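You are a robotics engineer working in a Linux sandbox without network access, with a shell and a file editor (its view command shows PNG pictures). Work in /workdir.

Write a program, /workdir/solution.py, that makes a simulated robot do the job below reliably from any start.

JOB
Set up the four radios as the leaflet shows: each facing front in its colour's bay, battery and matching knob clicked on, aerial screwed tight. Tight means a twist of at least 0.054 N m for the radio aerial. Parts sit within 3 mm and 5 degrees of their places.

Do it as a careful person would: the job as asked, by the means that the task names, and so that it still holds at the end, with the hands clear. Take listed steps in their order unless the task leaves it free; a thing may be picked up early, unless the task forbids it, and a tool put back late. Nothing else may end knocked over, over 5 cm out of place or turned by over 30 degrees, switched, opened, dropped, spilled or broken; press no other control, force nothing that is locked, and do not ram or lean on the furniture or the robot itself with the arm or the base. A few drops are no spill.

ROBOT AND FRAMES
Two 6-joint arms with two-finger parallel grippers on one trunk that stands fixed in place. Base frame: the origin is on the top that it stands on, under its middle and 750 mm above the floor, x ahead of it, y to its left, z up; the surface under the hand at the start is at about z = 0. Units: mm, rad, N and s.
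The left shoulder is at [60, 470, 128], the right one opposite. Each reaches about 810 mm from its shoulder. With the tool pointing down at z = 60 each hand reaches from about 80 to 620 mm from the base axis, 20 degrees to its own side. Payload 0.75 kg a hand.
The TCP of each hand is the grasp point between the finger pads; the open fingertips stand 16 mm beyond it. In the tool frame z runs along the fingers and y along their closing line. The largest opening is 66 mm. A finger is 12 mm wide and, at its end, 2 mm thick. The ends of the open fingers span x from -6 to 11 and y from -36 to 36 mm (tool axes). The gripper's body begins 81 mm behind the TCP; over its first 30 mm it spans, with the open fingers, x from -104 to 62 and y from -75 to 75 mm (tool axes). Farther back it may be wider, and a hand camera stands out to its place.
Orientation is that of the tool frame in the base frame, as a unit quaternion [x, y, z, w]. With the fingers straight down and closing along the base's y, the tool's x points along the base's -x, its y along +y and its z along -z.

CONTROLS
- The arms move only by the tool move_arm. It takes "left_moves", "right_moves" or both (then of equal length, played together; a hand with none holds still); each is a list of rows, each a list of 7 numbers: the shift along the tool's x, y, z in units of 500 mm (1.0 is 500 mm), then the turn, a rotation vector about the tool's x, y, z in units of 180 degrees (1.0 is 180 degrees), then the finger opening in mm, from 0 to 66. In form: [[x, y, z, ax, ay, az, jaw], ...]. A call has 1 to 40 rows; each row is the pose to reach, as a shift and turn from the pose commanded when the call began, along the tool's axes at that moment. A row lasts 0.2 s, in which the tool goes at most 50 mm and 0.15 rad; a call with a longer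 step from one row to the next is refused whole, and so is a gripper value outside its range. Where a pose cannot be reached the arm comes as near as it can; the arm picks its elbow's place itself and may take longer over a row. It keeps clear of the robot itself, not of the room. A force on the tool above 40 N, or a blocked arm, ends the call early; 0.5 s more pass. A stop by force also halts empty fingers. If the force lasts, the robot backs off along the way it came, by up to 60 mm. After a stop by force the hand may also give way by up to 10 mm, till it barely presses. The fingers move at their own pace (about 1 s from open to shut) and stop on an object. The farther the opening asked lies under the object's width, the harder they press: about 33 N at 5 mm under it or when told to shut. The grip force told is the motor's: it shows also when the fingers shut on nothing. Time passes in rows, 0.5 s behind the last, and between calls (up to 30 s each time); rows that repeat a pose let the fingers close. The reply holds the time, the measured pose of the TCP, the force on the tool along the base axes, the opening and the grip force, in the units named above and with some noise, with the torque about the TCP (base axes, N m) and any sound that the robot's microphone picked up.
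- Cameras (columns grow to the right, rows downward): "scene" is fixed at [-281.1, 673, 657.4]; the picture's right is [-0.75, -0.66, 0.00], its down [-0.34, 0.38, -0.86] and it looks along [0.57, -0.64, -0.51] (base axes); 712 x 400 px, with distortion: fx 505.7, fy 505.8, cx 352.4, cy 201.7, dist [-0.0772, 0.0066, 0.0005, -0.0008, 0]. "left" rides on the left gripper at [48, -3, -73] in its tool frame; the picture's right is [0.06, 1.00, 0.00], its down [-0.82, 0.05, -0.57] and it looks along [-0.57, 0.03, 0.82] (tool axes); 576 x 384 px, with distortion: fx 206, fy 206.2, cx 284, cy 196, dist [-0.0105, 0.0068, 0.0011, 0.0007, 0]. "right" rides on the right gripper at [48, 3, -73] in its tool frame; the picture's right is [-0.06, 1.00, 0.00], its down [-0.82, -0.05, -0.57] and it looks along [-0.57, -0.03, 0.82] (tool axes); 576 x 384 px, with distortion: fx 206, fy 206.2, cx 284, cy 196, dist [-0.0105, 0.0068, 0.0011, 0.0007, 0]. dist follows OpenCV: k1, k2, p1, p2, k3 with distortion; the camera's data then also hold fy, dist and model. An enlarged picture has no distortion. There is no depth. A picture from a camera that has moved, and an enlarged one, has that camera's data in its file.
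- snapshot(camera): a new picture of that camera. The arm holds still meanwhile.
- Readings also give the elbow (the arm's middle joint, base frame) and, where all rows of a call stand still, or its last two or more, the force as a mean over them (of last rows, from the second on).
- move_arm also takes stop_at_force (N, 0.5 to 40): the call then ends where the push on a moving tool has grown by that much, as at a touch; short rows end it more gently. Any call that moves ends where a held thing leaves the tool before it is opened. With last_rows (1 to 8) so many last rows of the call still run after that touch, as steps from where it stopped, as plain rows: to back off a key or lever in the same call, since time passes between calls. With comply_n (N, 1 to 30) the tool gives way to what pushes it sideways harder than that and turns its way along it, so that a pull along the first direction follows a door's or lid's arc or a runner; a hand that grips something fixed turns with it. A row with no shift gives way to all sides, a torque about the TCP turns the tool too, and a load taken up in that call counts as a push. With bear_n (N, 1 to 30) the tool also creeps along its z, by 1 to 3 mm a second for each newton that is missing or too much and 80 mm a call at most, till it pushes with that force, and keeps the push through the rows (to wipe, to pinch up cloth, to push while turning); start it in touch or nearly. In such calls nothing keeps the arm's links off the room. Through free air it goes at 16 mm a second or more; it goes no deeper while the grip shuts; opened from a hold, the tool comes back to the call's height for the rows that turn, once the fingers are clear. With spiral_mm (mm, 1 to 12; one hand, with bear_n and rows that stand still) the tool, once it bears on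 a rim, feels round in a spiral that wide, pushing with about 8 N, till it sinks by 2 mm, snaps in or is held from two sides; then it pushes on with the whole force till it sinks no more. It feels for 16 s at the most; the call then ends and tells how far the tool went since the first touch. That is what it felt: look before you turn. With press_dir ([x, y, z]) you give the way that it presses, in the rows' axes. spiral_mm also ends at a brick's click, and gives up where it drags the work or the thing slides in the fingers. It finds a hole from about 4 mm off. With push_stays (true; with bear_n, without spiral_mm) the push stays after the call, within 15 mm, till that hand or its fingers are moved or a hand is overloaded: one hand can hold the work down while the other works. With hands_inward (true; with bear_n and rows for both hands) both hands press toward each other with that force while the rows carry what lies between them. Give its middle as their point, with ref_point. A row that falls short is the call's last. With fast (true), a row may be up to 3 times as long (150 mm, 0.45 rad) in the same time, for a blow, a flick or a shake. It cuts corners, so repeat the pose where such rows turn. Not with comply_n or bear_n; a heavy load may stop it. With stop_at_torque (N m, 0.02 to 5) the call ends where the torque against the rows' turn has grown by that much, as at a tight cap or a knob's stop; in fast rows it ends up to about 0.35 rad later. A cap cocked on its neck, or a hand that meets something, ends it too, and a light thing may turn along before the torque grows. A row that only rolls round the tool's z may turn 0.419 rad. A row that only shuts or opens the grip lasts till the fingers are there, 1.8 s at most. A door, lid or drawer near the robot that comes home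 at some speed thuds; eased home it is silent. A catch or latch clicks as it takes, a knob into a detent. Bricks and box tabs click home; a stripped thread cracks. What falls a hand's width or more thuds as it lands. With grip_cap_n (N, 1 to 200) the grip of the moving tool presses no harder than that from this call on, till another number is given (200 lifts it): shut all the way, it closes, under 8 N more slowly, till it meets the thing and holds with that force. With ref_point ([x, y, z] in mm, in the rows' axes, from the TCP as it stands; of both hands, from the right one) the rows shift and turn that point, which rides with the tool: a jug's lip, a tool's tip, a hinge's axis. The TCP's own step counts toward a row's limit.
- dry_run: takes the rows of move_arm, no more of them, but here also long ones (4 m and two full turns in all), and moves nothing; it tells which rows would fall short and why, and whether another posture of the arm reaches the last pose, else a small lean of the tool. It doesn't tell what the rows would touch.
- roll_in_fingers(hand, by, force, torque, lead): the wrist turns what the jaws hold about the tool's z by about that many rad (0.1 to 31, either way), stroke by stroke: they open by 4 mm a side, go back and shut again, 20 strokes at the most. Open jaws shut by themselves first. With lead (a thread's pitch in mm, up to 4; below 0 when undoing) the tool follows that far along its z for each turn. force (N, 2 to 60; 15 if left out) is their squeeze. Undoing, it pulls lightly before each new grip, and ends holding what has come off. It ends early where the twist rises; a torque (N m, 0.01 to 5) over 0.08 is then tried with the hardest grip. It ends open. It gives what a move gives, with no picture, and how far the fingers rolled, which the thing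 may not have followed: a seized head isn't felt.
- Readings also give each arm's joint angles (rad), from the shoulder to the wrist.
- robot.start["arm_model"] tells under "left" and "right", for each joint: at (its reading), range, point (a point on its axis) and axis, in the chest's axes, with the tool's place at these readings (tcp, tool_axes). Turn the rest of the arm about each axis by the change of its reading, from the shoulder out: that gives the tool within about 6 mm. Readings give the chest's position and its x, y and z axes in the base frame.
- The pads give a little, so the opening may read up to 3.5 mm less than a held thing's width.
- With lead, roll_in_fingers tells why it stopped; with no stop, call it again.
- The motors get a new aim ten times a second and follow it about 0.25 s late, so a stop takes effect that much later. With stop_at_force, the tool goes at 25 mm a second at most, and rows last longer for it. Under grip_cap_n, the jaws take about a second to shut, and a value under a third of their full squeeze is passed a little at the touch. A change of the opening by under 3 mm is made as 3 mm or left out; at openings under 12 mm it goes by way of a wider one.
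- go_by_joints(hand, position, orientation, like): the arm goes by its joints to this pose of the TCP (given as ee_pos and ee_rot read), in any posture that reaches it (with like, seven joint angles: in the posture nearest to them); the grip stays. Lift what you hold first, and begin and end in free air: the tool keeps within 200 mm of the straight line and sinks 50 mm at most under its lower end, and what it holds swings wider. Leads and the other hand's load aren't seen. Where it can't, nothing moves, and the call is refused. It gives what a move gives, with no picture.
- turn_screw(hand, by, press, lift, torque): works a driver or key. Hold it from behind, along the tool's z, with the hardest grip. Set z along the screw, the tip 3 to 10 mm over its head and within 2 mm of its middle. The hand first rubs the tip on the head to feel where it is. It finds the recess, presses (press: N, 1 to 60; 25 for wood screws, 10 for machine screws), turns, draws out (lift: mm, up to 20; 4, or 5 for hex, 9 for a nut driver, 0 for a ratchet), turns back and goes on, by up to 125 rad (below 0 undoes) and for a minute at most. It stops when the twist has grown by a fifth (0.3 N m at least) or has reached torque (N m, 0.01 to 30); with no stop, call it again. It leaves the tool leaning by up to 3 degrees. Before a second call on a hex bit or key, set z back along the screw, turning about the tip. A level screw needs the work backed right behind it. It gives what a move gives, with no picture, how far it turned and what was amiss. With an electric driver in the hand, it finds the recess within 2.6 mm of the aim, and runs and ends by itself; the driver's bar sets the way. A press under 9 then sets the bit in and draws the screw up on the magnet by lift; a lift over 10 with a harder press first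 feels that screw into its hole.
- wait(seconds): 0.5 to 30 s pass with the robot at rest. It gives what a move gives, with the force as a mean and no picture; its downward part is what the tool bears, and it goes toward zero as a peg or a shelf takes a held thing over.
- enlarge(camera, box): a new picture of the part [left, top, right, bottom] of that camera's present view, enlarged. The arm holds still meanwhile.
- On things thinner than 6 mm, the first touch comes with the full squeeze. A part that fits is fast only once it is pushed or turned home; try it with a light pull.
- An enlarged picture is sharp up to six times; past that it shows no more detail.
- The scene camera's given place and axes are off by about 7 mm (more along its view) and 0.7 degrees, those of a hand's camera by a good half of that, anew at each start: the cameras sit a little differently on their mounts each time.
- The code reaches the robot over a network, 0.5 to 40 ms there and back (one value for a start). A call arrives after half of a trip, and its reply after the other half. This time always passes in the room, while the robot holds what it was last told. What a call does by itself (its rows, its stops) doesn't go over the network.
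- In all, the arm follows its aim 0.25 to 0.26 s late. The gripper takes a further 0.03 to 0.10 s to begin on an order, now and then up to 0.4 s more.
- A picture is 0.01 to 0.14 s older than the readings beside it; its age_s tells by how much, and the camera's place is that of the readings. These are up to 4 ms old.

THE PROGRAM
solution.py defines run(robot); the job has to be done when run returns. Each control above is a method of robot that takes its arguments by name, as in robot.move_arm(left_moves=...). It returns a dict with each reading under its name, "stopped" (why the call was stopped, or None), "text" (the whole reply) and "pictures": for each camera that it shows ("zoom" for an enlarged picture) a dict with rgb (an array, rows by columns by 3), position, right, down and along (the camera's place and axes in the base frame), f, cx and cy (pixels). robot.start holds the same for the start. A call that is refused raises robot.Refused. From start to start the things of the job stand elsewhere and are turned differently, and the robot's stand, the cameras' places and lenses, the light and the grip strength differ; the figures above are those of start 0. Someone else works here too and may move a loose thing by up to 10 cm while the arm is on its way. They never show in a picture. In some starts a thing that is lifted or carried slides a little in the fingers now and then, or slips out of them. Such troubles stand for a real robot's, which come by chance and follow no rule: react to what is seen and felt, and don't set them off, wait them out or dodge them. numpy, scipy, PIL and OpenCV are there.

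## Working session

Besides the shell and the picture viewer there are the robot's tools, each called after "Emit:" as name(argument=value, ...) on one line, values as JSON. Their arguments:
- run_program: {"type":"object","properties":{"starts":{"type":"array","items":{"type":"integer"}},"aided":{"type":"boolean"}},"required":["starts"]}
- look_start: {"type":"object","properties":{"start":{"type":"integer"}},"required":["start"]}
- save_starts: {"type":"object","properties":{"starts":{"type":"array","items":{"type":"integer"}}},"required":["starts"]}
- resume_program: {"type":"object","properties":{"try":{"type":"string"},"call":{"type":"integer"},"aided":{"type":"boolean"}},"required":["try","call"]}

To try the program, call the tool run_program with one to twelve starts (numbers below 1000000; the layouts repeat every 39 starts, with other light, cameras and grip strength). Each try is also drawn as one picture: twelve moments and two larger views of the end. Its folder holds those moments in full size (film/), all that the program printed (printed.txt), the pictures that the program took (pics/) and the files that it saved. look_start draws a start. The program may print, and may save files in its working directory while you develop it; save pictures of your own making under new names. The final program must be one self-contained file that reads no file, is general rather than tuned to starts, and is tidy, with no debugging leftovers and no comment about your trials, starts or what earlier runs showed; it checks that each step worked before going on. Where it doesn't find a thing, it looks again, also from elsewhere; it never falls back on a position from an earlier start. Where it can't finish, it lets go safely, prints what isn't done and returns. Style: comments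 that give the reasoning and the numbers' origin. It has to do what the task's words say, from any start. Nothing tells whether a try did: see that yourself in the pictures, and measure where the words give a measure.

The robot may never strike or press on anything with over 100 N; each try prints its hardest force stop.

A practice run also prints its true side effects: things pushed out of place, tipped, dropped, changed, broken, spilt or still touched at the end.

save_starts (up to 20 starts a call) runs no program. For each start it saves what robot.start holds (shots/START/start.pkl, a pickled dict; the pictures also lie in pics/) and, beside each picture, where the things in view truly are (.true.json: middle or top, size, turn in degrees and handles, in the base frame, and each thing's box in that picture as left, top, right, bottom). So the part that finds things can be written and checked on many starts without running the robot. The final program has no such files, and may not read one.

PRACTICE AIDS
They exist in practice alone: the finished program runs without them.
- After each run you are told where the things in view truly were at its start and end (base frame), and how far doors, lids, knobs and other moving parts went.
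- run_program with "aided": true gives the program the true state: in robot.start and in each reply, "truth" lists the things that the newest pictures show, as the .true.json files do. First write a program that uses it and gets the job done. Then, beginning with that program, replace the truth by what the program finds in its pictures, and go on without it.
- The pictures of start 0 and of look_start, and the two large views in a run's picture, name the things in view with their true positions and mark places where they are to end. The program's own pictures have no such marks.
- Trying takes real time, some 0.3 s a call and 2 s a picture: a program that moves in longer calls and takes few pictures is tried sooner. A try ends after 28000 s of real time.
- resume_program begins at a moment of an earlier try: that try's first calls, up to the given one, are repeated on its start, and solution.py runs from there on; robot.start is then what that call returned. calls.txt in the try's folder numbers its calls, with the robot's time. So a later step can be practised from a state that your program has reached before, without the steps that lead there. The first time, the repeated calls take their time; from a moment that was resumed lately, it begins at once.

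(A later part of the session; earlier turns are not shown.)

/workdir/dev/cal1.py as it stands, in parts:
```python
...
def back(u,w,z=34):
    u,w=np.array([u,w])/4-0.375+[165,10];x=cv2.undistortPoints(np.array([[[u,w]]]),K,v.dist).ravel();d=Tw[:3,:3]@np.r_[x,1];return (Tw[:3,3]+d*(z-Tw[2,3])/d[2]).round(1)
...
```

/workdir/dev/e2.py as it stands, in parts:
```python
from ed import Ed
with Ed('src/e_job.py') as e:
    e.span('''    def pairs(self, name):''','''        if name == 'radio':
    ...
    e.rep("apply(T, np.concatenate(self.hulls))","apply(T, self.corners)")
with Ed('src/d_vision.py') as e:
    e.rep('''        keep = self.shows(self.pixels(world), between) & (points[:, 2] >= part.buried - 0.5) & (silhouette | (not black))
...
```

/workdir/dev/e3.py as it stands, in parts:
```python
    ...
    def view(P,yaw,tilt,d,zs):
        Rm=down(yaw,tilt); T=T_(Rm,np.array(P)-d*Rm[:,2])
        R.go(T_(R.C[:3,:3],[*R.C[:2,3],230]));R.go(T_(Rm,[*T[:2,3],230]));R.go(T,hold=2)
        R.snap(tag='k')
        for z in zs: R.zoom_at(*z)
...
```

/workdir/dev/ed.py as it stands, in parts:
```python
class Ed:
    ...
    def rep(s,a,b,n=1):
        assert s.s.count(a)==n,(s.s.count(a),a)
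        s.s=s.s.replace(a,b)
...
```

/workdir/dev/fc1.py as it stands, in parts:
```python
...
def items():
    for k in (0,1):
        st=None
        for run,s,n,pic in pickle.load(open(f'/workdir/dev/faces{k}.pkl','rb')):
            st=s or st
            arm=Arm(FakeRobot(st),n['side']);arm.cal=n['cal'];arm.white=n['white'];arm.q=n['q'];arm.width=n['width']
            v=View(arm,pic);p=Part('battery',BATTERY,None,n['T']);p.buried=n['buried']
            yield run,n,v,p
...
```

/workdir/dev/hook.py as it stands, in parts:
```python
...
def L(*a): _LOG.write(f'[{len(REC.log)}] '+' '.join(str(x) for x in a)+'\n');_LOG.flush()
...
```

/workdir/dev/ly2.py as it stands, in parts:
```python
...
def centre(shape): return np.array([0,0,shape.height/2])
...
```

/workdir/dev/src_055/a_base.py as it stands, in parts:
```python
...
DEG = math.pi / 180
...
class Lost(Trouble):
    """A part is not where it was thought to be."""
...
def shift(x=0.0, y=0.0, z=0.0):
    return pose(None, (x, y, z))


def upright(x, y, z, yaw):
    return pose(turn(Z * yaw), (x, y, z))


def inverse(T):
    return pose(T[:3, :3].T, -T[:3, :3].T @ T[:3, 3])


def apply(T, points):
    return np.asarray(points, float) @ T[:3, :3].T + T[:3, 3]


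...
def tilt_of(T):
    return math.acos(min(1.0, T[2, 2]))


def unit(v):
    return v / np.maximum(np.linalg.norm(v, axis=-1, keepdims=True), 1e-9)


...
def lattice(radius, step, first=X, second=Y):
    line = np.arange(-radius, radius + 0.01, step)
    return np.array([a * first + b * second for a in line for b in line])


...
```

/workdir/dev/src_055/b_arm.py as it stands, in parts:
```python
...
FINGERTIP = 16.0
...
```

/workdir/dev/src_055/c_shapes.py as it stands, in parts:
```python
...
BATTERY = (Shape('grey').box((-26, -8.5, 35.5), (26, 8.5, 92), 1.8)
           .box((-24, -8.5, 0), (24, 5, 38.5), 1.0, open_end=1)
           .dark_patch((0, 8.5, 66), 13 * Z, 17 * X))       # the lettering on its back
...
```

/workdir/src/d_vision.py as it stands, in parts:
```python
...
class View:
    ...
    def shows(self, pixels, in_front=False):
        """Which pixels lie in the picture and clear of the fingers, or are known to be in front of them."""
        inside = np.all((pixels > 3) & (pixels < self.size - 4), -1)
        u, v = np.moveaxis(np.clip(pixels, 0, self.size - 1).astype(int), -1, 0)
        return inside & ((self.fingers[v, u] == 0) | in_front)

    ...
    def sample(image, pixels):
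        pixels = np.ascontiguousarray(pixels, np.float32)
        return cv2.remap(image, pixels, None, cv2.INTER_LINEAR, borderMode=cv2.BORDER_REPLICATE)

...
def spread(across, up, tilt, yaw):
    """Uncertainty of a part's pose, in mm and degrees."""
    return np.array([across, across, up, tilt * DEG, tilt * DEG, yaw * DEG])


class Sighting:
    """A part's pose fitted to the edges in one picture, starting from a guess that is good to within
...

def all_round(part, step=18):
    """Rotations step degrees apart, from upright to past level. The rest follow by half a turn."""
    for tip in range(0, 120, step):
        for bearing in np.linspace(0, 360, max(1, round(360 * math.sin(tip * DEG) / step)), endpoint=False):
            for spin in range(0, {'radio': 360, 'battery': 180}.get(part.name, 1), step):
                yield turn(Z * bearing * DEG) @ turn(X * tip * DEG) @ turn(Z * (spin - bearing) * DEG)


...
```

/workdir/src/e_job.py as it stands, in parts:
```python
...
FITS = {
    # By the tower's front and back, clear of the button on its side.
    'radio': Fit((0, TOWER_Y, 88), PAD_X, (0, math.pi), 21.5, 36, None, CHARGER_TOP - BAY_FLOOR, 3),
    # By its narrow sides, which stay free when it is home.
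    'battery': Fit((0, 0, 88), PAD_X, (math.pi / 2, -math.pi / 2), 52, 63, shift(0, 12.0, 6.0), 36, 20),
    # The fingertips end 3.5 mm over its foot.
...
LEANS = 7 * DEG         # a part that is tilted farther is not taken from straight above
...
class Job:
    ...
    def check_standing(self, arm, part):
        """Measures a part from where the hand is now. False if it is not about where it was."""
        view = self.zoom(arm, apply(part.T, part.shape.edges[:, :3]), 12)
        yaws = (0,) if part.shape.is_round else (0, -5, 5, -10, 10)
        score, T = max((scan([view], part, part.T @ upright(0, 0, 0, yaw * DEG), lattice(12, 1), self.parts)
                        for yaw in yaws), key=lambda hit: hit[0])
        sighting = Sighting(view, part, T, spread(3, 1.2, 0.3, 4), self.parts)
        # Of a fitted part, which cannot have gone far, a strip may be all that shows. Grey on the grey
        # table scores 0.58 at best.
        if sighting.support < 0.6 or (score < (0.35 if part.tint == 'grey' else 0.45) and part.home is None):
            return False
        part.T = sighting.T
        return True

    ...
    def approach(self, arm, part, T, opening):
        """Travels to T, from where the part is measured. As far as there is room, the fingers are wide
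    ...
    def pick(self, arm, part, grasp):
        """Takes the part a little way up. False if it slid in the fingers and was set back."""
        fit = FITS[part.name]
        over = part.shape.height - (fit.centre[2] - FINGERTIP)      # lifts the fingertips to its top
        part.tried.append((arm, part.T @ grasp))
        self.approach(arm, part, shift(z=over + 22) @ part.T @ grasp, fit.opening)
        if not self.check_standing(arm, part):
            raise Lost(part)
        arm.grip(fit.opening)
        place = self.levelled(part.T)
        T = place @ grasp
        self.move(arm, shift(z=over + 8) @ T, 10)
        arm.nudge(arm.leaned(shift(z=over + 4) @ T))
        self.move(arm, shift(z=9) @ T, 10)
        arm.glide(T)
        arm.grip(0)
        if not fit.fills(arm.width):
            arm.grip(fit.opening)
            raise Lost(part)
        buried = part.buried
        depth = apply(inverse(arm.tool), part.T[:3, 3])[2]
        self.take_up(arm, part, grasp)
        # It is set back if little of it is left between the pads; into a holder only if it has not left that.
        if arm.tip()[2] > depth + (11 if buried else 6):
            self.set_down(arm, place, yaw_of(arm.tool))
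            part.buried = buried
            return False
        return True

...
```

View /workdir/pics/a.png

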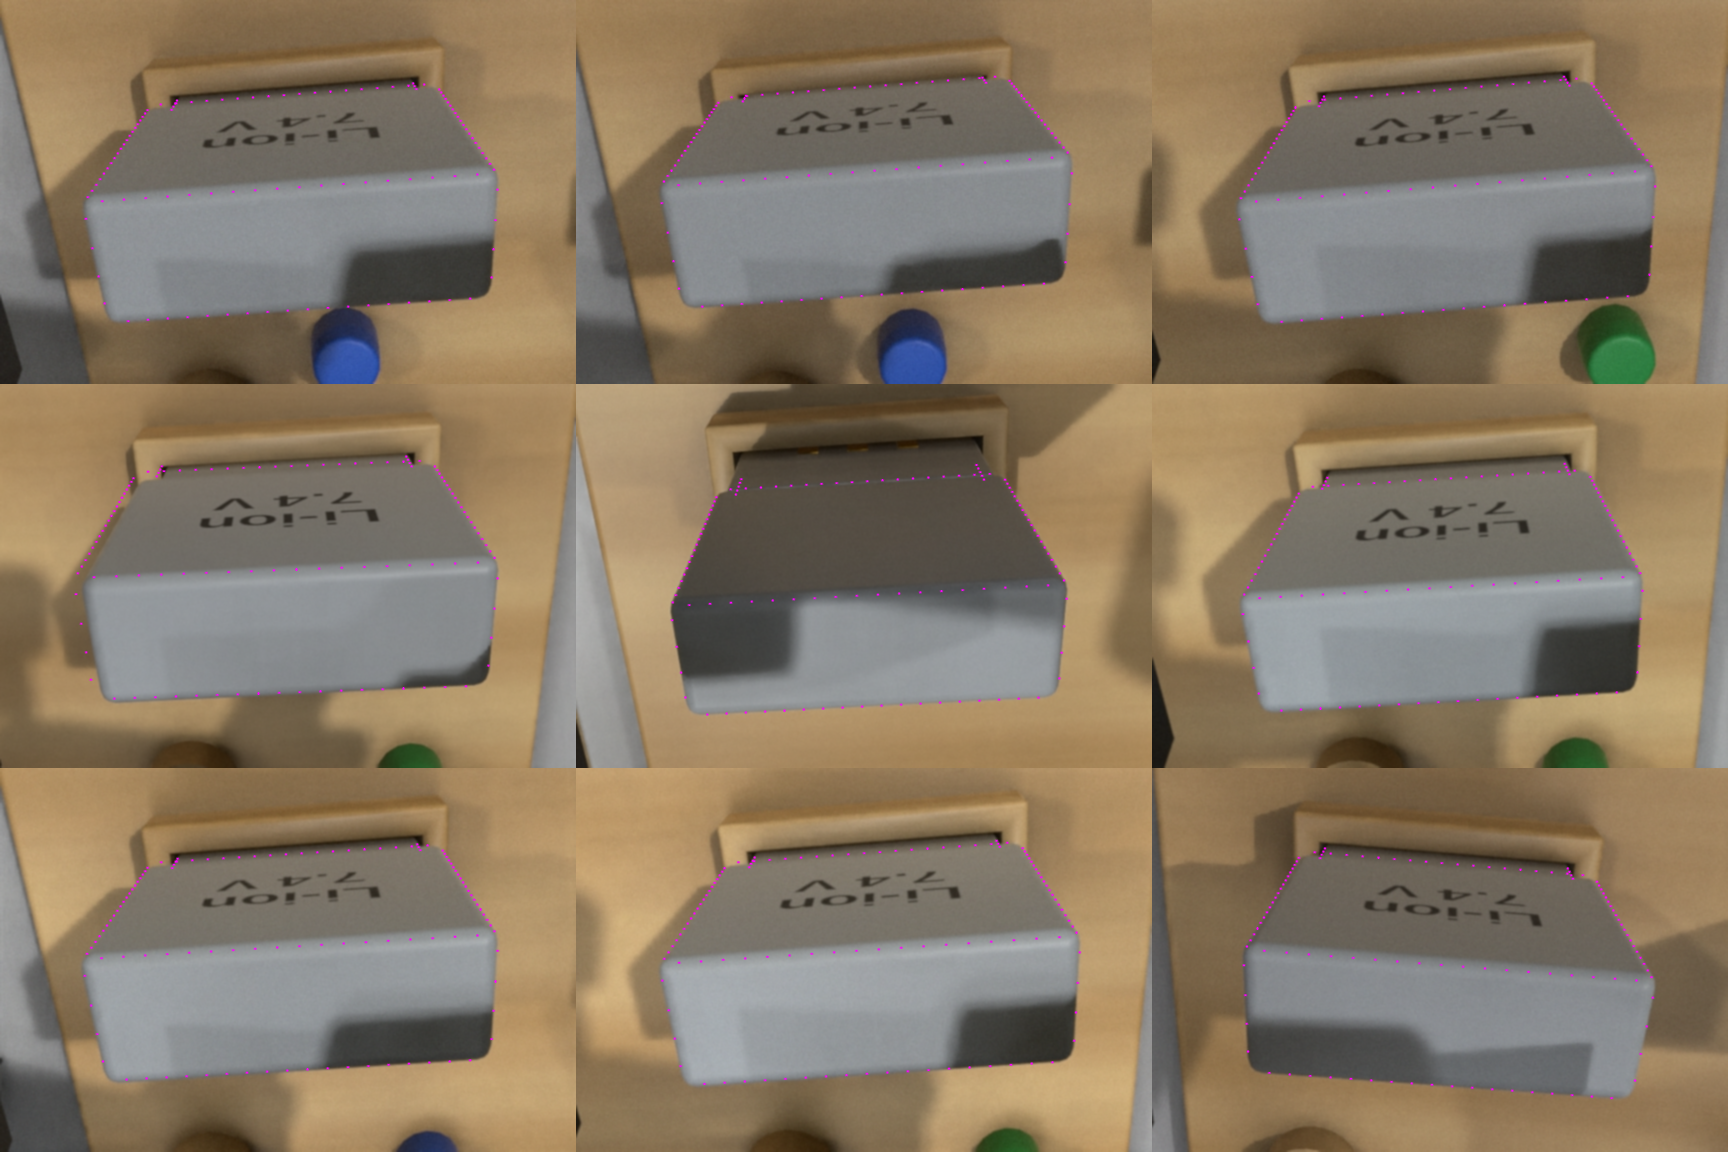

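```bash
cd /workdir; cat runs/048_start160/printed.txt; awk -F'[][]' '$2>=300 && $2<=620' runs/048_start160/log.txt | grep -v "sight\|glide" | cut -c1-190 | head -60
```

```text
All four radios are set up.
[303]    rel [ 0.7  0.5 45.4  0.2 -0.1]
[309]   !! move_arm ['the right tool went since the first touch: [-0.2, 0.0, -6.4]', 'stopped in row 3 (right hand): it sank and bears again, or is held from two sides; the commanded pose is
[309]      press 6 {'spiral_mm': 2} tip [274.2 -52.   33.4] F [-0.6 -2.2 -2.4] w 51.2 t 394.4
[311]    rel [-0.2  3.  14.1  2.   0.7]
[318]   !! move_arm ['heard: snap']
[320]      push [-2.2  1.1  0.5] [ 0.1  0.3 -0.3] steps 9 Fmax 19 lat 6 F [-1.6 -2.8 -3.8] True
[323]   done battery [0. 0. 0. 0. 0. 0.]
[323] install battery blue radio
[336]   !! move_arm ['stopped in row 5 (right hand): the held thing left the tool; the commanded pose is now the measured one']
[336]   MISHAP the battery is not in the fingers any more __init__ dropped
[358]   IDENT 4 views merit 0.68 [ 298.5 -372.5   58.2] tilt 0
[358]   FOUND AGAIN battery [ 298.2 -372.5   55. ] tilt 0 yaw 90 buried 13.5
[371]   picked True right battery w 51.2 [ 1.7 -0.3 87.9]
[372] DROP battery
[373]   MISHAP the battery is not in the fingers any more __init__ dropped
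[395]   IDENT 4 views merit 0.93 [ 304.  -367.8   71.9] tilt 0
[395]   FOUND AGAIN battery [ 304.2 -367.7   71.9] tilt 0 yaw -90 buried 0.0
[408]   picked True right battery w 51.2 [ 4.1 -0.3 89.2]
[413]    rel [ -1.2   6.6 101.7  -0.2  -0.3]
[416]    rel [-1.3  6.8 57.1  0.3  0.5]
[422]    rel [-0.1  0.5 46.1  0.4 -0.3]
[428]      press 6 {} tip [ 248.1 -125.8   33.6] F [ 1.2 -2.   5.4] w 51.2 t 681.9
[430]    rel [ 0.1  2.8 14.2  2.2  0.2]
[435]   !! move_arm ['heard: snap']
[437]      push [-1.8  0.8  0.7] [ 0.3  0.2 -0.4] steps 7 Fmax 30 lat 6 F [-1.1 -4.3  9.9] True
[441]   done battery [0. 0. 0. 0. 0. 0.]
[441] install battery yellow radio
[456]   picked True left battery w 51.2 [ 4.4 -1.4 87.6]
[461]    rel [-2.6  9.7 93.8 -1.1  0.9]
[464]    rel [ 1.1  3.6 56.6  0.2  0.2]
[470]    rel [-0.2  0.2 47.9  0.2  0.4]
[477]   !! move_arm ['the left tool went since the first touch: [0.2, 1.0, -20.0]', 'stopped in row 3 (left hand): it sank and bears again, or is held from two sides; the commanded pose is n
[477]      press 6 {'spiral_mm': 2} tip [300.4  21.4  32.5] F [0.6 0.7 2.6] w 51.2 t 736.1
[479]    rel [-1.1  2.1 13.9  1.7 -0.4]
[486]   !! move_arm ['heard: snap']
[488]      push [-1.4 -2.3  0.6] [0.  0.4 0.1] steps 9 Fmax 29 lat 7 F [-0.2  0.1  6.3] True
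[492]   done battery [0. 0. 0. 0. 0. 0.]
[492] install battery red radio
[505]   picked True left battery w 51.2 [ 4.  -0.2 86.6]
[511]    rel [ -0.2   7.9 100.7  -0.3  -0.1]
[514]    rel [-1.3  4.5 50.2 -0.5  0.3]
[518]    rel [-0.2  0.6 45.7 -0.1  0.2]
[524]      press 6 {} tip [326.4  94.8  35. ] F [ 3.2 -1.1  4. ] w 51.2 t 777.1
[526]    rel [-0.9  2.6 15.6  2.3 -0.5]
[533]   !! move_arm ['heard: snap']
[535]      push [-0.5 -0.8  1.1] [ 0.3  0.  -0.3] steps 9 Fmax 30 lat 9 F [ 3.2 -1.9  7.9] True
[539]   done battery [0. 0. 0. 0. 0. 0.]
[539] install green knob green radio
[555]   picked True right green knob w 16.0 [ 1.8 -0.1 19. ]
[560]    rel [-1.3  0.5 24.8 -0.4 -0.6]
[564]    rel [ 0.2  0.6 15.5 -0.3 -0.7]
[569]   !! move_arm ['heard: snap']
[569]      press 6 {} tip [250.2 -58.3 110. ] F [ 1.3 -0.6 10.2] w 15.7 t 824.6
[571]      push [-0.4 -0.1  0.4] [-0.2  0.4 -0. ] steps 2 Fmax 14 lat 2 F [ 1.9  0.6 14.2] True
[575]   done green knob [0. 0. 0. 0. 0. 0.]
[575] install blue knob blue radio
[588]   picked True right blue knob w 16.0 [ 2.9 -0.  19.6]
[593]    rel [-0.8 -1.7 29.6 -0.3 -0.1]
[599]    rel [-0.4  0.5 17.7  0.1 -0.2]
[604]   !! move_arm ['the right tool went since the first touch: [2.2, 0.3, -8.4]', 'heard: snap', 'stopped in row 3 (right hand): it sank and bears again, or is held from two sides; the com
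```

```bash
cd /workdir/dev; cp -r ../src src_063; cat > e63.py <<'E'
from ed import Ed
with Ed('src/d_vision.py') as e:
    e.rep('''def all_round(part, step=18):''','''def by_lettering(view, T):
    """A standing battery's pose T, or that turned by half: its outline is nearly the same either way,
    but only its back has lettering. Unlike shadows, that is made of thin strokes, which are darker
    than their sides by a fifth or more; the grain of a plain face gives under a twentieth."""
    points, normal = BATTERY.telltale
    for lettered, plain in itertools.permutations((T, T @ upright(0, 0, 0, math.pi))):
        pixels = view.pixels(apply(lettered, points))
        if unit(apply(inverse(lettered), view.T[:3, 3]) - points.mean(0)) @ normal > 0.15 and view.shows(pixels).all():
            light = view.sample(view.image, pixels.reshape(math.isqrt(len(pixels)), -1, 2)).max(2)
            strokes = cv2.morphologyEx(light, cv2.MORPH_BLACKHAT, np.ones((1, 3), np.uint8))
            return lettered if np.quantile(strokes, 0.92) > 0.1 * np.median(light) else plain
    return T


def all_round(part, step=18):''')
with Ed('src/e_job.py') as e:
    e.rep('''                        for yaw in yaws), key=lambda hit: hit[0])
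        sighting = Sighting(view, part, T, spread(3, 1.2, 0.3, 4), self.parts)
''','''                        for yaw in yaws), key=lambda hit: hit[0])
        if part.name == 'battery':
            T = by_lettering(view, T)
        sighting = Sighting(view, part, T, spread(3, 1.2, 0.3, 4), self.parts)
''')
    e.rep('''        """Takes the part a little way up. False if it slid in the fingers and was set back."""
        fit = FITS[part.name]
        over = part.shape.height - (fit.centre[2] - FINGERTIP)      # lifts the fingertips to its top
        part.tried.append((arm, part.T @ grasp))
        self.approach(arm, part, shift(z=over + 22) @ part.T @ grasp, fit.opening)
        if not self.check_standing(arm, part):
            raise Lost(part)
''','''        """Takes the part a little way up. False if it faces the other way than was thought, which calls
        for a new plan, or if it slid in the fingers and was set back."""
        fit, thought = FITS[part.name], part.T
        over = part.shape.height - (fit.centre[2] - FINGERTIP)      # lifts the fingertips to its top
        part.tried.append((arm, part.T @ grasp))
        self.approach(arm, part, shift(z=over + 22) @ part.T @ grasp, fit.opening)
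        if not self.check_standing(arm, part):
            raise Lost(part)
        if part.T[:3, 0] @ thought[:3, 0] < 0:
            part.tried.pop()
            return False
''')
E
python e63.py; cat > fc3.py <<'E'
from fc1 import *
import collections
c=collections.Counter();rng=np.random.default_rng(0)
for run,n,v,p in items():
    if n['held'] or tilt_of(p.T)>LEANS: continue
    for name,T in (('guess',n['guess']),('flipped',n['guess']@upright(0,0,0,math.pi)),('noisy',n['guess']@upright(*rng.normal(0,1.5,3),rng.normal(0,2)*DEG))):
        same=by_lettering(v,T)[:3,0]@n['T'][:3,0]>0;c[name,bool(same)]+=1
        if not same: print(name,run,n['idx'])
print(c)
E
python fc3.py; python --version
```

```text
noisy 044_start93 208
noisy 046_start125 366
noisy 047_start130 299
noisy 047_start130 422
noisy 048_start158 537
guess 048_start160 360
flipped 048_start160 360
noisy 048_start160 360
noisy 048_start160 494
noisy 053_start174 243
noisy 056_start21 314
noisy 062_start210 214
noisy 044_start81 404
noisy 044_start81 450
noisy 046_start122 328
noisy 047_start131 382
noisy 048_start163 245
noisy 053_start196 384
noisy 061_start199 324
noisy 062_start209 264
noisy 062_start211 283
noisy 062_start213 294
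noisy 062_start215 280
noisy 062_start219 287
Counter({('guess', True): 353, ('flipped', True): 353, ('noisy', True): 332, ('noisy', False): 22, ('guess', False): 1, ('flipped', False): 1})
Python 3.13.15
```

```bash
cd /workdir/dev; cat > fc4.py <<'E'
from fc1 import *
rng=np.random.default_rng(0);R={}
for run,n,v,p in items():
    if n['held'] or tilt_of(p.T)>LEANS or (run,n['idx'])==('048_start160',360): continue
    side=np.sign(apply(inverse(p.T),v.T[:3,3])[1])
    for name,T in [('fit',n['T']),('guess',n['guess'])]+[('noisy',n['T']@upright(*rng.normal(0,1.2,3),rng.normal(0,2)*DEG)) for _ in range(3)]:
        T=T if side>0 else T@upright(0,0,0,math.pi)
        for hz,hx,q in ((13,17,.92),(13,17,.97),(20,17,.95),(20,17,.97),(24,17,.97),(24,17,.98)):
            pts=(0,8.5,66)+lattice(1,0.1,hz*Z,hx*X)
            light=v.sample(v.image,v.pixels(apply(T,pts)).reshape(21,21,2)).max(2)
            bh=cv2.morphologyEx(light,cv2.MORPH_BLACKHAT,np.ones((1,3),np.uint8))
            R.setdefault((hz,hx,q,name),{1:[],-1:[]})[int(side)].append(np.quantile(bh,q)/np.median(light))
for k in sorted(R): print(k,np.quantile(R[k][1],[0,.01,.05,.5]),np.quantile(R[k][-1],[.5,.95,.99,1]))
E
python fc4.py
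```

```text
(13, 17, 0.92, 'fit') [0.19 0.21 0.23 0.31] [0.01 0.03 0.04 0.04]
(13, 17, 0.92, 'guess') [0.19 0.2  0.22 0.3 ] [0.01 0.03 0.04 0.04]
(13, 17, 0.92, 'noisy') [0.02 0.07 0.14 0.26] [0.01 0.03 0.04 0.05]
(13, 17, 0.97, 'fit') [0.4  0.45 0.48 0.54] [0.02 0.05 0.06 0.06]
(13, 17, 0.97, 'guess') [0.4  0.44 0.47 0.54] [0.02 0.04 0.06 0.06]
(13, 17, 0.97, 'noisy') [0.27 0.35 0.42 0.52] [0.02 0.04 0.06 0.06]
(20, 17, 0.95, 'fit') [0.21 0.23 0.27 0.35] [0.02 0.04 0.05 0.05]
(20, 17, 0.95, 'guess') [0.2  0.2  0.22 0.3 ] [0.02 0.04 0.05 0.05]
(20, 17, 0.95, 'noisy') [0.15 0.18 0.21 0.29] [0.02 0.04 0.05 0.06]
(20, 17, 0.97, 'fit') [0.33 0.34 0.39 0.47] [0.02 0.04 0.06 0.06]
(20, 17, 0.97, 'guess') [0.3  0.33 0.37 0.45] [0.02 0.04 0.05 0.05]
(20, 17, 0.97, 'noisy') [0.28 0.31 0.35 0.44] [0.02 0.05 0.06 0.06]
(24, 17, 0.97, 'fit') [0.27 0.27 0.31 0.41] [0.02 0.04 0.06 0.07]
(24, 17, 0.97, 'guess') [0.24 0.25 0.3  0.41] [0.02 0.05 0.06 0.06]
(24, 17, 0.97, 'noisy') [0.17 0.25 0.3  0.39] [0.02 0.05 0.06 0.07]
(24, 17, 0.98, 'fit') [0.35 0.36 0.4  0.49] [0.02 0.05 0.07 0.07]
(24, 17, 0.98, 'guess') [0.33 0.34 0.43 0.5 ] [0.02 0.05 0.07 0.07]
(24, 17, 0.98, 'noisy') [0.28 0.34 0.39 0.49] [0.02 0.05 0.06 0.07]
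```

```bash
cd /workdir/dev; python - <<'E'
from ed import Ed
with Ed('src/d_vision.py') as e:
    e.rep('''which are darker
    than their sides by a fifth or more; the grain of a plain face gives under a twentieth."""''','''which are darker
    than their sides by 0.3 or more; the grain of a plain face gives 0.06 at most."""''')
    e.rep("np.quantile(strokes, 0.92) > 0.1 * np","np.quantile(strokes, 0.97) > 0.16 * np")
E
python fc3.py; cat >> hook.py <<'E'
_bl=by_lettering
def by_lettering(view,T):
    r=_bl(view,T)
    if r[:3,0]@T[:3,0]<0: L('  REVERSED battery',T[:3,3])
    return r
E
cd ..; dev/build.sh dev/hook.py
```

```text
guess 048_start160 360
flipped 048_start160 360
noisy 048_start160 360
noisy 061_start199 324
Counter({('guess', True): 353, ('flipped', True): 353, ('noisy', True): 352, ('noisy', False): 2, ('guess', False): 1, ('flipped', False): 1})
2300 solution.py
```

Emit:
run_program(starts=[36,75,114,70,71,72,73,74,76,77], aided=true)

```text
start 36: the program ran to its end; ended at 1251 s after 881 calls; force stops 0; side effects: none; picture: runs/065_start36/film.png
truly, at the start (base frame, mm): radio charger middle [249.0, -3.0, 17.0], turned 45.0 degrees; red crew radio middle [363.0, -362.0, 63.0], turned -91.0 degrees; yellow crew radio middle [349.0, 348.0, 63.0], turned -169.0 degrees; green crew radio middle [362.0, -253.0, 63.0], turned -91.0 degrees; blue crew radio middle [368.0, 268.0, 63.0], turned -81.0 degrees; radio battery middle [290.0, -372.0, 55.0], turned -91.0 degrees; red channel knob middle [211.0, 331.0, 18.0], turned -86.0 degrees; radio aerial middle [217.0, -342.0, 40.0], turned -91.0 degrees; radio battery middle [282.0, 364.0, 55.0], turned -86.0 degrees; yellow channel knob middle [218.0, 211.0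, 18.0], turned -86.0 degrees; radio aerial middle [207.0, 387.0, 40.0], turned -86.0 degrees; radio battery middle [312.0, -248.0, 55.0], turned 95.0 degrees; green channel knob middle [216.0, -398.0, 18.0], turned -91.0 degrees; radio aerial middle [219.0, -222.0, 40.0], turned -91.0 degrees; radio battery middle [290.0, 244.0, 55.0], turned -86.0 degrees; blue channel knob middle [218.0, -278.0, 18.0], turned -91.0 degrees
truly, at the end (base frame, mm): radio charger middle [249.0, -3.0, 17.0], turned 45.0 degrees; red crew radio middle [157.0, -77.0, 66.0], turned 46.0 degrees; yellow crew radio middle [211.0, -21.0, 66.0], turned 46.0 degrees; green crew radio middle [266.0, 34.0, 66.0], turned 46.0 degrees; blue crew radio middle [321.0, 90.0, 66.0], turned 45.0 degrees; radio battery middle [203.0, -13.0, 64.0], turned 46.0 degrees; red channel knob middle [172.0, -73.0, 119.0], turned 95.0 degrees; radio aerial middle [209.0, -37.0, 141.0], turned 3.0 degrees; radio battery middle [258.0, 42.0, 64.0], turned 46.0 degrees; yellow channel knob middle [227.0, -18.0, 119.0], turned 112.0 degrees; radio aerial middle [264.0, 19.0, 141.0], turned 85.0 degrees; radio battery middle [148.0, -69.0, 64.0], turned 46.0 degrees; radio aerial middle [154.0, -92.0, 141.0], turned -12.0 degrees; radio battery middle [313.0, 98.0, 64.0], turned 45.0 degrees; blue channel knob middle [337.0, 93.0, 119.0], turned 168.0 degrees; radio aerial middle [319.0, 74.0, 141.0], turned 15.0 degrees
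All four radios are set up.

start 75: the program ran to its end; ended at 1201 s after 869 calls; force stops 0; side effects: none; picture: runs/065_start75/film.png
truly, at the start (base frame, mm): radio charger middle [249.0, -3.0, 17.0], turned 45.0 degrees; red crew radio middle [364.0, -362.0, 63.0], turned -91.0 degrees; yellow crew radio middle [349.0, 348.0, 63.0], turned -169.0 degrees; green crew radio middle [363.0, -253.0, 63.0], turned -91.0 degrees; blue crew radio middle [368.0, 268.0, 63.0], turned -81.0 degrees; radio battery middle [290.0, -372.0, 55.0], turned -91.0 degrees; red channel knob middle [211.0, 331.0, 18.0], turned -86.0 degrees; radio aerial middle [217.0, -342.0, 40.0], turned -91.0 degrees; radio battery middle [282.0, 364.0, 55.0], turned -86.0 degrees; yellow channel knob middle [218.0, 211.0, 18.0], turned -86.0 degrees; radio aerial middle [207.0, 387.0, 40.0], turned -86.0 degrees; radio battery middle [312.0, -247.0, 55.0], turned 95.0 degrees; green channel knob middle [216.0, -398.0, 18.0], turned -91.0 degrees; radio aerial middle [219.0, -222.0, 40.0], turned -91.0 degrees; radio battery middle [290.0, 244.0, 55.0], turned -86.0 degrees; blue channel knob middle [218.0, -278.0, 18.0], turned -91.0 degrees
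truly, at the end (base frame, mm): radio charger middle [249.0, -4.0, 17.0], turned 45.0 degrees; red crew radio middle [157.0, -77.0, 66.0], turned 46.0 degrees; yellow crew radio middle [211.0, -22.0, 66.0], turned 46.0 degrees; green crew radio middle [266.0, 34.0, 66.0], turned 46.0 degrees; blue crew radio middle [321.0, 89.0, 66.0], turned 46.0 degrees; radio battery middle [203.0, -14.0, 64.0], turned 46.0 degrees; red channel knob middle [172.0, -73.0, 119.0], turned 97.0 degrees; radio aerial middle [209.0, -37.0, 141.0], turned 2.0 degrees; radio battery middle [313.0, 97.0, 64.0], turned 47.0 degrees; yellow channel knob middle [227.0, -18.0, 119.0], turned 111.0 degrees; radio aerial middle [264.0, 19.0, 141.0], turned 83.0 degrees; radio battery middle [148.0, -69.0, 64.0], turned 46.0 degrees; radio aerial middle [154.0, -92.0, 141.0], turned -12.0 degrees; radio battery middle [258.0, 42.0, 64.0], turned 46.0 degrees; blue channel knob middle [337.0, 93.0, 119.0], turned 169.0 degrees; radio aerial middle [319.0, 74.0, 141.0], turned 136.0 degrees
All four radios are set up.

start 114: the program ran to its end; ended at 1210 s after 865 calls; force stops 0; side effects: none; picture: runs/065_start114/film.png
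truly, at the start (base frame, mm): radio charger middle [249.0, -3.0, 17.0], turned 45.0 degrees; red crew radio middle [363.0, -362.0, 63.0], turned -91.0 degrees; yellow crew radio middle [349.0, 348.0, 63.0], turned -169.0 degrees; green crew radio middle [362.0, -253.0, 63.0], turned -91.0 degrees; blue crew radio middle [368.0, 268.0, 63.0], turned -81.0 degrees; radio battery middle [290.0, -372.0, 55.0], turned -91.0 degrees; red channel knob middle [211.0, 331.0, 18.0], turned -86.0 degrees; radio aerial middle [217.0, -342.0, 40.0], turned -91.0 degrees; radio battery middle [282.0, 364.0, 55.0], turned -86.0 degrees; yellow channel knob middle [218.0, 211.0, 18.0], turned -86.0 degrees; radio aerial middle [207.0, 387.0, 40.0], turned -86.0 degrees; radio battery middle [312.0, -248.0, 55.0], turned 95.0 degrees; green channel knob middle [216.0, -398.0, 18.0], turned -91.0 degrees; radio aerial middle [219.0, -222.0, 40.0], turned -91.0 degrees; radio battery middle [290.0, 244.0, 55.0], turned -86.0 degrees; blue channel knob middle [218.0, -278.0, 18.0], turned -91.0 degrees
truly, at the end (base frame, mm): radio charger middle [249.0, -3.0, 17.0], turned 45.0 degrees; red crew radio middle [157.0, -77.0, 66.0], turned 46.0 degrees; yellow crew radio middle [212.0, -21.0, 66.0], turned 46.0 degrees; green crew radio middle [266.0, 34.0, 66.0], turned 46.0 degrees; blue crew radio middle [321.0, 89.0, 66.0], turned 46.0 degrees; radio battery middle [203.0, -13.0, 64.0], turned 46.0 degrees; red channel knob middle [172.0, -73.0, 119.0], turned 94.0 degrees; radio aerial middle [209.0, -37.0, 141.0], turned 3.0 degrees; radio battery middle [258.0, 42.0, 64.0], turned 47.0 degrees; yellow channel knob middle [227.0, -18.0, 119.0], turned 111.0 degrees;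 radio aerial middle [319.0, 74.0, 141.0], turned 105.0 degrees; radio battery middle [148.0, -69.0, 64.0], turned 46.0 degrees; green channel knob middle [282.0, 38.0, 119.0], turned 16.0 degrees; radio aerial middle [154.0, -92.0, 141.0], turned -10.0 degrees; radio battery middle [313.0, 97.0, 64.0], turned 46.0 degrees; blue channel knob middle [337.0, 93.0, 119.0], turned 175.0 degrees
All four radios are set up.

start 70: the program ran to its end; ended at 1133 s after 887 calls; force stops 0; side effects: none; picture: runs/065_start70/film.png
truly, at the start (base frame, mm): radio charger middle [308.0, -6.0, 17.0], turned -92.0 degrees; red crew radio middle [368.0, -367.0, 63.0], turned -89.0 degrees; yellow crew radio middle [367.0, 372.0, 63.0], turned -90.0 degrees; green crew radio middle [373.0, -232.0, 63.0], turned -14.0 degrees; blue crew radio middle [367.0, 252.0, 63.0], turned -90.0 degrees; radio battery middle [297.0, -368.0, 55.0], turned -89.0 degrees; radio aerial middle [223.0, -341.0, 40.0], turned -89.0 degrees; radio battery middle [297.0, 372.0, 55.0], turned -90.0 degrees; yellow channel knob middle [223.0, 224.0, 18.0], turned -90.0 degrees; radio aerial middle [223.0, 400.0, 40.0], turned -90.0 degrees; radio battery middle [296.0, -248.0, 55.0], turned -89.0 degrees; green channel knob middle [217.0, -385.0, 18.0], turned -40.0 degrees; radio aerial middle [221.0, -221.0, 40.0], turned -89.0 degrees; radio battery middle [297.0, 252.0, 55.0], turned -90.0 degrees; blue channel knob middle [222.0, -277.0, 18.0], turned -89.0 degrees; radio aerial middle [223.0, 280.0, 40.0], turned -90.0 degrees
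truly, at the end (base frame, mm): radio charger middle [308.0, -6.0, 17.0], turned -92.0 degrees; red crew radio middle [327.0, 111.0, 66.0], turned -91.0 degrees; yellow crew radio middle [324.0, 32.0, 66.0], turned -91.0 degrees; green crew radio middle [321.0, -45.0, 66.0], turned -92.0 degrees; blue crew radio middle [318.0, -123.0, 66.0], turned -91.0 degrees; radio battery middle [329.0, -124.0, 64.0], turned -91.0 degrees; red channel knob middle [318.0, 97.0, 119.0], turned 174.0 degrees; radio aerial middle [309.0, -111.0, 141.0], turned -132.0 degrees; radio battery middle [338.0, 110.0, 64.0], turned -92.0 degrees; yellow channel knob middle [314.0, 19.0, 119.0], turned -32.0 degrees; radio aerial middle [318.0, 123.0, 141.0], turned -59.0 degrees; radio battery middle [332.0, -45.0, 64.0], turned -91.0 degrees; green channel knob middle [311.0, -58.0, 119.0], turned -88.0 degrees; radio aerial middle [312.0, -32.0, 141.0], turned -147.0 degrees; radio battery middle [335.0, 32.0, 64.0], turned -92.0 degrees; blue channel knob middle [308.0, -137.0, 119.0], turned -137.0 degrees
All four radios are set up.

start 71: the program ran to its end; ended at 1192 s after 940 calls; force stops 0; side effects: none; picture: runs/065_start71/film.png
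truly, at the start (base frame, mm): radio charger middle [302.0, -2.0, 17.0], turned -93.0 degrees; red crew radio middle [367.0, -372.0, 63.0], turned -90.0 degrees; yellow crew radio middle [358.0, 372.0, 63.0], turned -88.0 degrees; green crew radio middle [367.0, -252.0, 63.0], turned -90.0 degrees; blue crew radio middle [363.0, 253.0, 63.0], turned -88.0 degrees; radio battery middle [297.0, -372.0, 55.0], turned -90.0 degrees; red channel knob middle [215.0, 339.0, 18.0], turned -88.0 degrees; radio aerial middle [223.0, -344.0, 40.0], turned -90.0 degrees; radio battery middle [288.0, 370.0, 55.0], turned -88.0 degrees; yellow channel knob middle [208.0, 227.0, 18.0], turned -31.0 degrees; radio aerial middle [213.0, 395.0, 40.0], turned -88.0 degrees; radio battery middle [297.0, -252.0, 55.0], turned -90.0 degrees; green channel knob middle [233.0, -403.0, 18.0], turned 160.0 degrees; radio aerial middle [223.0, -224.0, 40.0], turned -90.0 degrees; radio battery middle [292.0, 250.0, 55.0], turned -88.0 degrees; blue channel knob middle [227.0, -292.0, 18.0], turned -1.0 degrees
truly, at the end (base frame, mm): radio charger middle [302.0, -2.0, 17.0], turned -93.0 degrees; red crew radio middle [323.0, 114.0, 66.0], turned -92.0 degrees; yellow crew radio middle [318.0, 36.0, 66.0], turned -92.0 degrees; green crew radio middle [314.0, -42.0, 66.0], turned -92.0 degrees; blue crew radio middle [309.0, -120.0, 66.0], turned -92.0 degrees; radio battery middle [320.0, -120.0, 64.0], turned -93.0 degrees; red channel knob middle [313.0, 101.0, 119.0], turned -14.0 degrees; radio aerial middle [301.0, -107.0, 141.0], turned -132.0 degrees; radio battery middle [334.0, 113.0, 64.0], turned -92.0 degrees; yellow channel knob middle [309.0, 23.0, 119.0], turned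 28.0 degrees; radio aerial middle [310.0, 49.0, 141.0], turned -69.0 degrees; radio battery middle [325.0, -42.0, 64.0], turned -93.0 degrees; green channel knob middle [304.0, -55.0, 119.0], turned 143.0 degrees; radio aerial middle [305.0, -29.0, 141.0], turned -147.0 degrees; radio battery middle [330.0, 36.0, 64.0], turned -93.0 degrees; blue channel knob middle [299.0, -133.0, 119.0], turned -49.0 degrees
All four radios are set up.

start 72: the program ran to its end; ended at 1263 s after 904 calls; force stops 0; side effects: none; picture: runs/065_start72/film.png
truly, at the start (base frame, mm): radio charger middle [245.0, -8.0, 17.0], turned 121.0 degrees; red crew radio middle [367.0, -372.0, 63.0], turned -90.0 degrees; yellow crew radio middle [342.0, 376.0, 63.0], turned 7.0 degrees; green crew radio middle [377.0, -239.0, 63.0], turned 10.0 degrees; blue crew radio middle [341.0, 228.0, 63.0], turned 86.0 degrees; radio battery middle [297.0, -372.0, 55.0], turned -90.0 degrees; radio aerial middle [223.0, -344.0, 40.0], turned -90.0 degrees; radio battery middle [284.0, 364.0, 55.0], turned -92.0 degrees; yellow channel knob middle [206.0, 218.0, 18.0], turned -92.0 degrees; radio battery middle [297.0, -252.0, 55.0], turned -90.0 degrees; green channel knob middle [223.0, -400.0, 18.0], turned -90.0 degrees; radio aerial middle [223.0, -224.0, 40.0], turned -90.0 degrees; radio battery middle [281.0, 244.0, 55.0], turned -92.0 degrees; blue channel knob middle [239.0, -270.0, 18.0], turned 167.0 degrees; radio aerial middle [208.0, 274.0, 40.0], turned -92.0 degrees; crew radio leaflet middle [522.0, 15.0, 133.0], turned -90.0 degrees
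truly, at the end (base frame, mm): radio charger middle [245.0, -8.0, 17.0], turned 121.0 degrees; red crew radio middle [293.0, -115.0, 66.0], turned 122.0 degrees; yellow crew radio middle [253.0, -49.0, 66.0], turned 121.0 degrees; green crew radio middle [213.0, 18.0, 66.0], turned 122.0 degrees; blue crew radio middle [173.0, 85.0, 66.0], turned 122.0 degrees; radio battery middle [243.0, -55.0, 64.0], turned 122.0 degrees; red channel knob middle [293.0, -99.0, 119.0], turned 0.0 degrees; radio aerial middle [267.0, -55.0, 141.0], turned 81.0 degrees; radio battery middle [203.0, 12.0, 64.0], turned 122.0 degrees; yellow channel knob middle [254.0, -32.0, 119.0], turned -180.0 degrees; radio aerial middle [227.0, 13.0, 141.0], turned 151.0 degrees; radio battery middle [283.0, -121.0, 64.0], turned 122.0 degrees; green channel knob middle [214.0, 35.0, 119.0], turned 80.0 degrees; radio aerial middle [307.0, -121.0, 141.0], turned 65.0 degrees; radio battery middle [163.0, 79.0, 64.0], turned 122.0 degrees; blue channel knob middle [174.0, 102.0, 119.0], turned 131.0 degrees
All four radios are set up.

start 73: the program ran to its end; ended at 1101 s after 856 calls; force stops 0; side effects: none; picture: runs/065_start73/film.png
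truly, at the start (base frame, mm): radio charger middle [244.0, 27.0, 17.0], turned -31.0 degrees; red crew radio middle [371.0, -306.0, 63.0], turned -65.0 degrees; yellow crew radio middle [369.0, 415.0, 63.0], turned -90.0 degrees; green crew radio middle [352.0, -191.0, 63.0], turned 135.0 degrees; blue crew radio middle [368.0, 295.0, 63.0], turned -90.0 degrees; radio battery middle [297.0, -322.0, 55.0], turned -90.0 degrees; red channel knob middle [224.0, 389.0, 18.0], turned -90.0 degrees; radio aerial middle [223.0, -294.0, 40.0], turned -90.0 degrees; radio battery middle [298.0, 416.0, 55.0], turned -90.0 degrees; yellow channel knob middle [223.0, 269.0, 18.0], turned -90.0 degrees; radio aerial middle [225.0, 445.0, 40.0], turned -90.0 degrees; radio battery middle [297.0, -202.0, 55.0], turned -90.0 degrees; green channel knob middle [223.0, -350.0, 18.0], turned -90.0 degrees; radio aerial middle [223.0, -174.0, 40.0], turned -90.0 degrees; radio battery middle [297.0, 296.0, 55.0], turned -90.0 degrees; blue channel knob middle [223.0, -230.0, 18.0], turned -90.0 degrees
truly, at the end (base frame, mm): radio charger middle [244.0, 27.0, 17.0], turned -31.0 degrees; red crew radio middle [151.0, 100.0, 66.0], turned -31.0 degrees; yellow crew radio middle [218.0, 59.0, 66.0], turned -30.0 degrees; green crew radio middle [285.0, 19.0, 66.0], turned -31.0 degrees; blue crew radio middle [351.0, -22.0, 66.0], turned -30.0 degrees; radio battery middle [357.0, -12.0, 64.0], turned -30.0 degrees; red channel knob middle [158.0, 85.0, 119.0], turned -30.0 degrees; radio aerial middle [336.0, -23.0, 141.0], turned -82.0 degrees; radio battery middle [157.0, 109.0, 64.0], turned -31.0 degrees; yellow channel knob middle [225.0, 45.0, 119.0], turned 14.0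 degrees; radio aerial middle [136.0, 98.0, 141.0], turned -12.0 degrees; radio battery middle [291.0, 29.0, 64.0], turned -31.0 degrees; green channel knob middle [292.0, 4.0, 119.0], turned -74.0 degrees; radio aerial middle [269.0, 17.0, 141.0], turned -102.0 degrees; radio battery middle [223.0, 69.0, 64.0], turned -30.0 degrees; blue channel knob middle [358.0, -36.0, 119.0], turned -90.0 degrees
All four radios are set up.

start 74: the program ran to its end; ended at 1111 s after 826 calls; force stops 0; side effects: none; picture: runs/065_start74/film.png
truly, at the start (base frame, mm): radio charger middle [267.0, -50.0, 17.0], turned -81.0 degrees; red crew radio middle [364.0, -406.0, 63.0], turned 147.0 degrees; yellow crew radio middle [370.0, 336.0, 63.0], turned -105.0 degrees; green crew radio middle [360.0, -299.0, 63.0], turned -90.0 degrees; blue crew radio middle [378.0, 210.0, 63.0], turned -173.0 degrees; radio battery middle [289.0, -419.0, 55.0], turned -90.0 degrees; red channel knob middle [223.0, 294.0, 18.0], turned -90.0 degrees; radio aerial middle [216.0, -391.0, 40.0], turned -90.0 degrees; radio battery middle [297.0, 322.0, 55.0], turned -90.0 degrees; yellow channel knob middle [213.0, 194.0, 18.0], turned -27.0 degrees; radio aerial middle [223.0, 350.0, 40.0], turned -90.0 degrees; radio battery middle [290.0, -299.0, 55.0], turned -90.0 degrees; green channel knob middle [216.0, -447.0, 18.0], turned -90.0 degrees; radio aerial middle [216.0, -271.0, 40.0], turned -90.0 degrees; radio battery middle [297.0, 202.0, 55.0], turned -90.0 degrees; blue channel knob middle [216.0, -327.0, 18.0], turned -90.0 degrees
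truly, at the end (base frame, mm): radio charger middle [267.0, -50.0, 17.0], turned -81.0 degrees; red crew radio middle [263.0, 68.0, 66.0], turned -80.0 degrees; yellow crew radio middle [275.0, -9.0, 66.0], turned -80.0 degrees; green crew radio middle [287.0, -86.0, 66.0], turned -80.0 degrees; blue crew radio middle [299.0, -163.0, 66.0], turned -80.0 degrees; radio battery middle [310.0, -161.0, 64.0], turned -80.0 degrees; red channel knob middle [257.0, 53.0, 119.0], turned -35.0 degrees; radio aerial middle [288.0, -152.0, 141.0], turned -121.0 degrees; radio battery middle [275.0, 70.0, 64.0], turned -81.0 degrees; yellow channel knob middle [269.0, -24.0, 119.0], turned 89.0 degrees; radio aerial middle [252.0, 79.0, 141.0], turned -48.0 degrees; radio battery middle [298.0, -84.0, 64.0], turned -81.0 degrees; green channel knob middle [281.0, -101.0, 119.0], turned -80.0 degrees; radio aerial middle [276.0, -75.0, 141.0], turned -136.0 degrees; radio battery middle [287.0, -7.0, 64.0], turned -81.0 degrees; blue channel knob middle [293.0, -178.0, 119.0], turned -124.0 degrees
All four radios are set up.

start 76: the program ran to its end; ended at 1126 s after 884 calls; force stops 0; side effects: none; picture: runs/065_start76/film.png
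truly, at the start (base frame, mm): radio charger middle [287.0, 3.0, 17.0], turned -81.0 degrees; red crew radio middle [367.0, -372.0, 63.0], turned -90.0 degrees; yellow crew radio middle [370.0, 372.0, 63.0], turned -91.0 degrees; green crew radio middle [367.0, -252.0, 63.0], turned -90.0 degrees; blue crew radio middle [378.0, 231.0, 63.0], turned -108.0 degrees; radio battery middle [297.0, -372.0, 55.0], turned -90.0 degrees; red channel knob middle [226.0, 346.0, 18.0], turned -91.0 degrees; radio aerial middle [223.0, -344.0, 40.0], turned -90.0 degrees; radio battery middle [300.0, 373.0, 55.0], turned -91.0 degrees; yellow channel knob middle [225.0, 226.0, 18.0], turned -91.0 degrees; radio aerial middle [226.0, 402.0, 40.0], turned -91.0 degrees; radio battery middle [297.0, -252.0, 55.0], turned -90.0 degrees; radio aerial middle [223.0, -224.0, 40.0], turned -90.0 degrees; radio battery middle [299.0, 253.0, 55.0], turned -91.0 degrees; blue channel knob middle [237.0, -287.0, 18.0], turned -78.0 degrees; radio aerial middle [225.0, 282.0, 40.0], turned -91.0 degrees
truly, at the end (base frame, mm): radio charger middle [287.0, 4.0, 17.0], turned -81.0 degrees; red crew radio middle [283.0, 121.0, 66.0], turned -80.0 degrees; yellow crew radio middle [295.0, 44.0, 66.0], turned -81.0 degrees; green crew radio middle [307.0, -33.0, 66.0], turned -81.0 degrees; blue crew radio middle [319.0, -110.0, 66.0], turned -81.0 degrees; radio battery middle [330.0, -108.0, 64.0], turned -81.0 degrees; red channel knob middle [277.0, 106.0, 119.0], turned -37.0 degrees; radio aerial middle [308.0, -99.0, 141.0], turned -120.0 degrees; radio battery middle [295.0, 123.0, 64.0], turned -81.0 degrees; yellow channel knob middle [289.0, 30.0, 119.0], turned -22.0 degrees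; radio aerial middle [273.0, 132.0, 141.0], turned -63.0 degrees; radio battery middle [318.0, -31.0, 64.0], turned -81.0 degrees; green channel knob middle [300.0, -48.0, 119.0], turned -81.0 degrees; radio aerial middle [296.0, -22.0, 141.0], turned -134.0 degrees; radio battery middle [306.0, 46.0, 64.0], turned -81.0 degrees; blue channel knob middle [312.0, -124.0, 119.0], turned -113.0 degrees
All four radios are set up.

start 77: the program ran to its end; ended at 1191 s after 897 calls; force stops 0; side effects: none; picture: runs/065_start77/film.png
truly, at the start (base frame, mm): radio charger middle [239.0, -31.0, 17.0], turned -27.0 degrees; red crew radio middle [364.0, -369.0, 63.0], turned -140.0 degrees; yellow crew radio middle [367.0, 372.0, 63.0], turned -90.0 degrees; green crew radio middle [359.0, -247.0, 63.0], turned -92.0 degrees; blue crew radio middle [367.0, 252.0, 63.0], turned -90.0 degrees; radio battery middle [284.0, -364.0, 55.0], turned -92.0 degrees; red channel knob middle [211.0, 356.0, 18.0], turned -122.0 degrees; radio aerial middle [211.0, -333.0, 40.0], turned -92.0 degrees; radio battery middle [297.0, 372.0, 55.0], turned -90.0 degrees; yellow channel knob middle [223.0, 224.0, 18.0], turned -90.0 degrees; radio aerial middle [223.0, 400.0, 40.0], turned -90.0 degrees; radio battery middle [289.0, -244.0, 55.0], turned -92.0 degrees; green channel knob middle [209.0, -389.0, 18.0], turned -92.0 degrees; radio aerial middle [216.0, -213.0, 40.0], turned -92.0 degrees; radio battery middle [297.0, 252.0, 55.0], turned -90.0 degrees; blue channel knob middle [196.0, -280.0, 18.0], turned 130.0 degrees
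truly, at the end (base frame, mm): radio charger middle [239.0, -30.0, 17.0], turned -27.0 degrees; red crew radio middle [141.0, 35.0, 66.0], turned -26.0 degrees; yellow crew radio middle [211.0, 0.0, 66.0], turned -26.0 degrees; green crew radio middle [280.0, -35.0, 66.0], turned -27.0 degrees; blue crew radio middle [350.0, -71.0, 66.0], turned -26.0 degrees; radio battery middle [355.0, -61.0, 64.0], turned -26.0 degrees; red channel knob middle [149.0, 21.0, 119.0], turned 17.0 degrees; radio aerial middle [335.0, -74.0, 141.0], turned -70.0 degrees; radio battery middle [146.0, 45.0, 64.0], turned -26.0 degrees; yellow channel knob middle [219.0, -14.0, 119.0], turned 36.0 degrees; radio aerial middle [126.0, 33.0, 141.0], turned 6.0 degrees; radio battery middle [285.0, -25.0, 64.0], turned -26.0 degrees; green channel knob middle [288.0, -49.0, 119.0], turned -59.0 degrees; radio aerial middle [265.0, -38.0, 141.0], turned -85.0 degrees; radio battery middle [216.0, 10.0, 64.0], turned -26.0 degrees; blue channel knob middle [358.0, -85.0, 119.0], turned 119.0 degrees
All four radios are set up.
```

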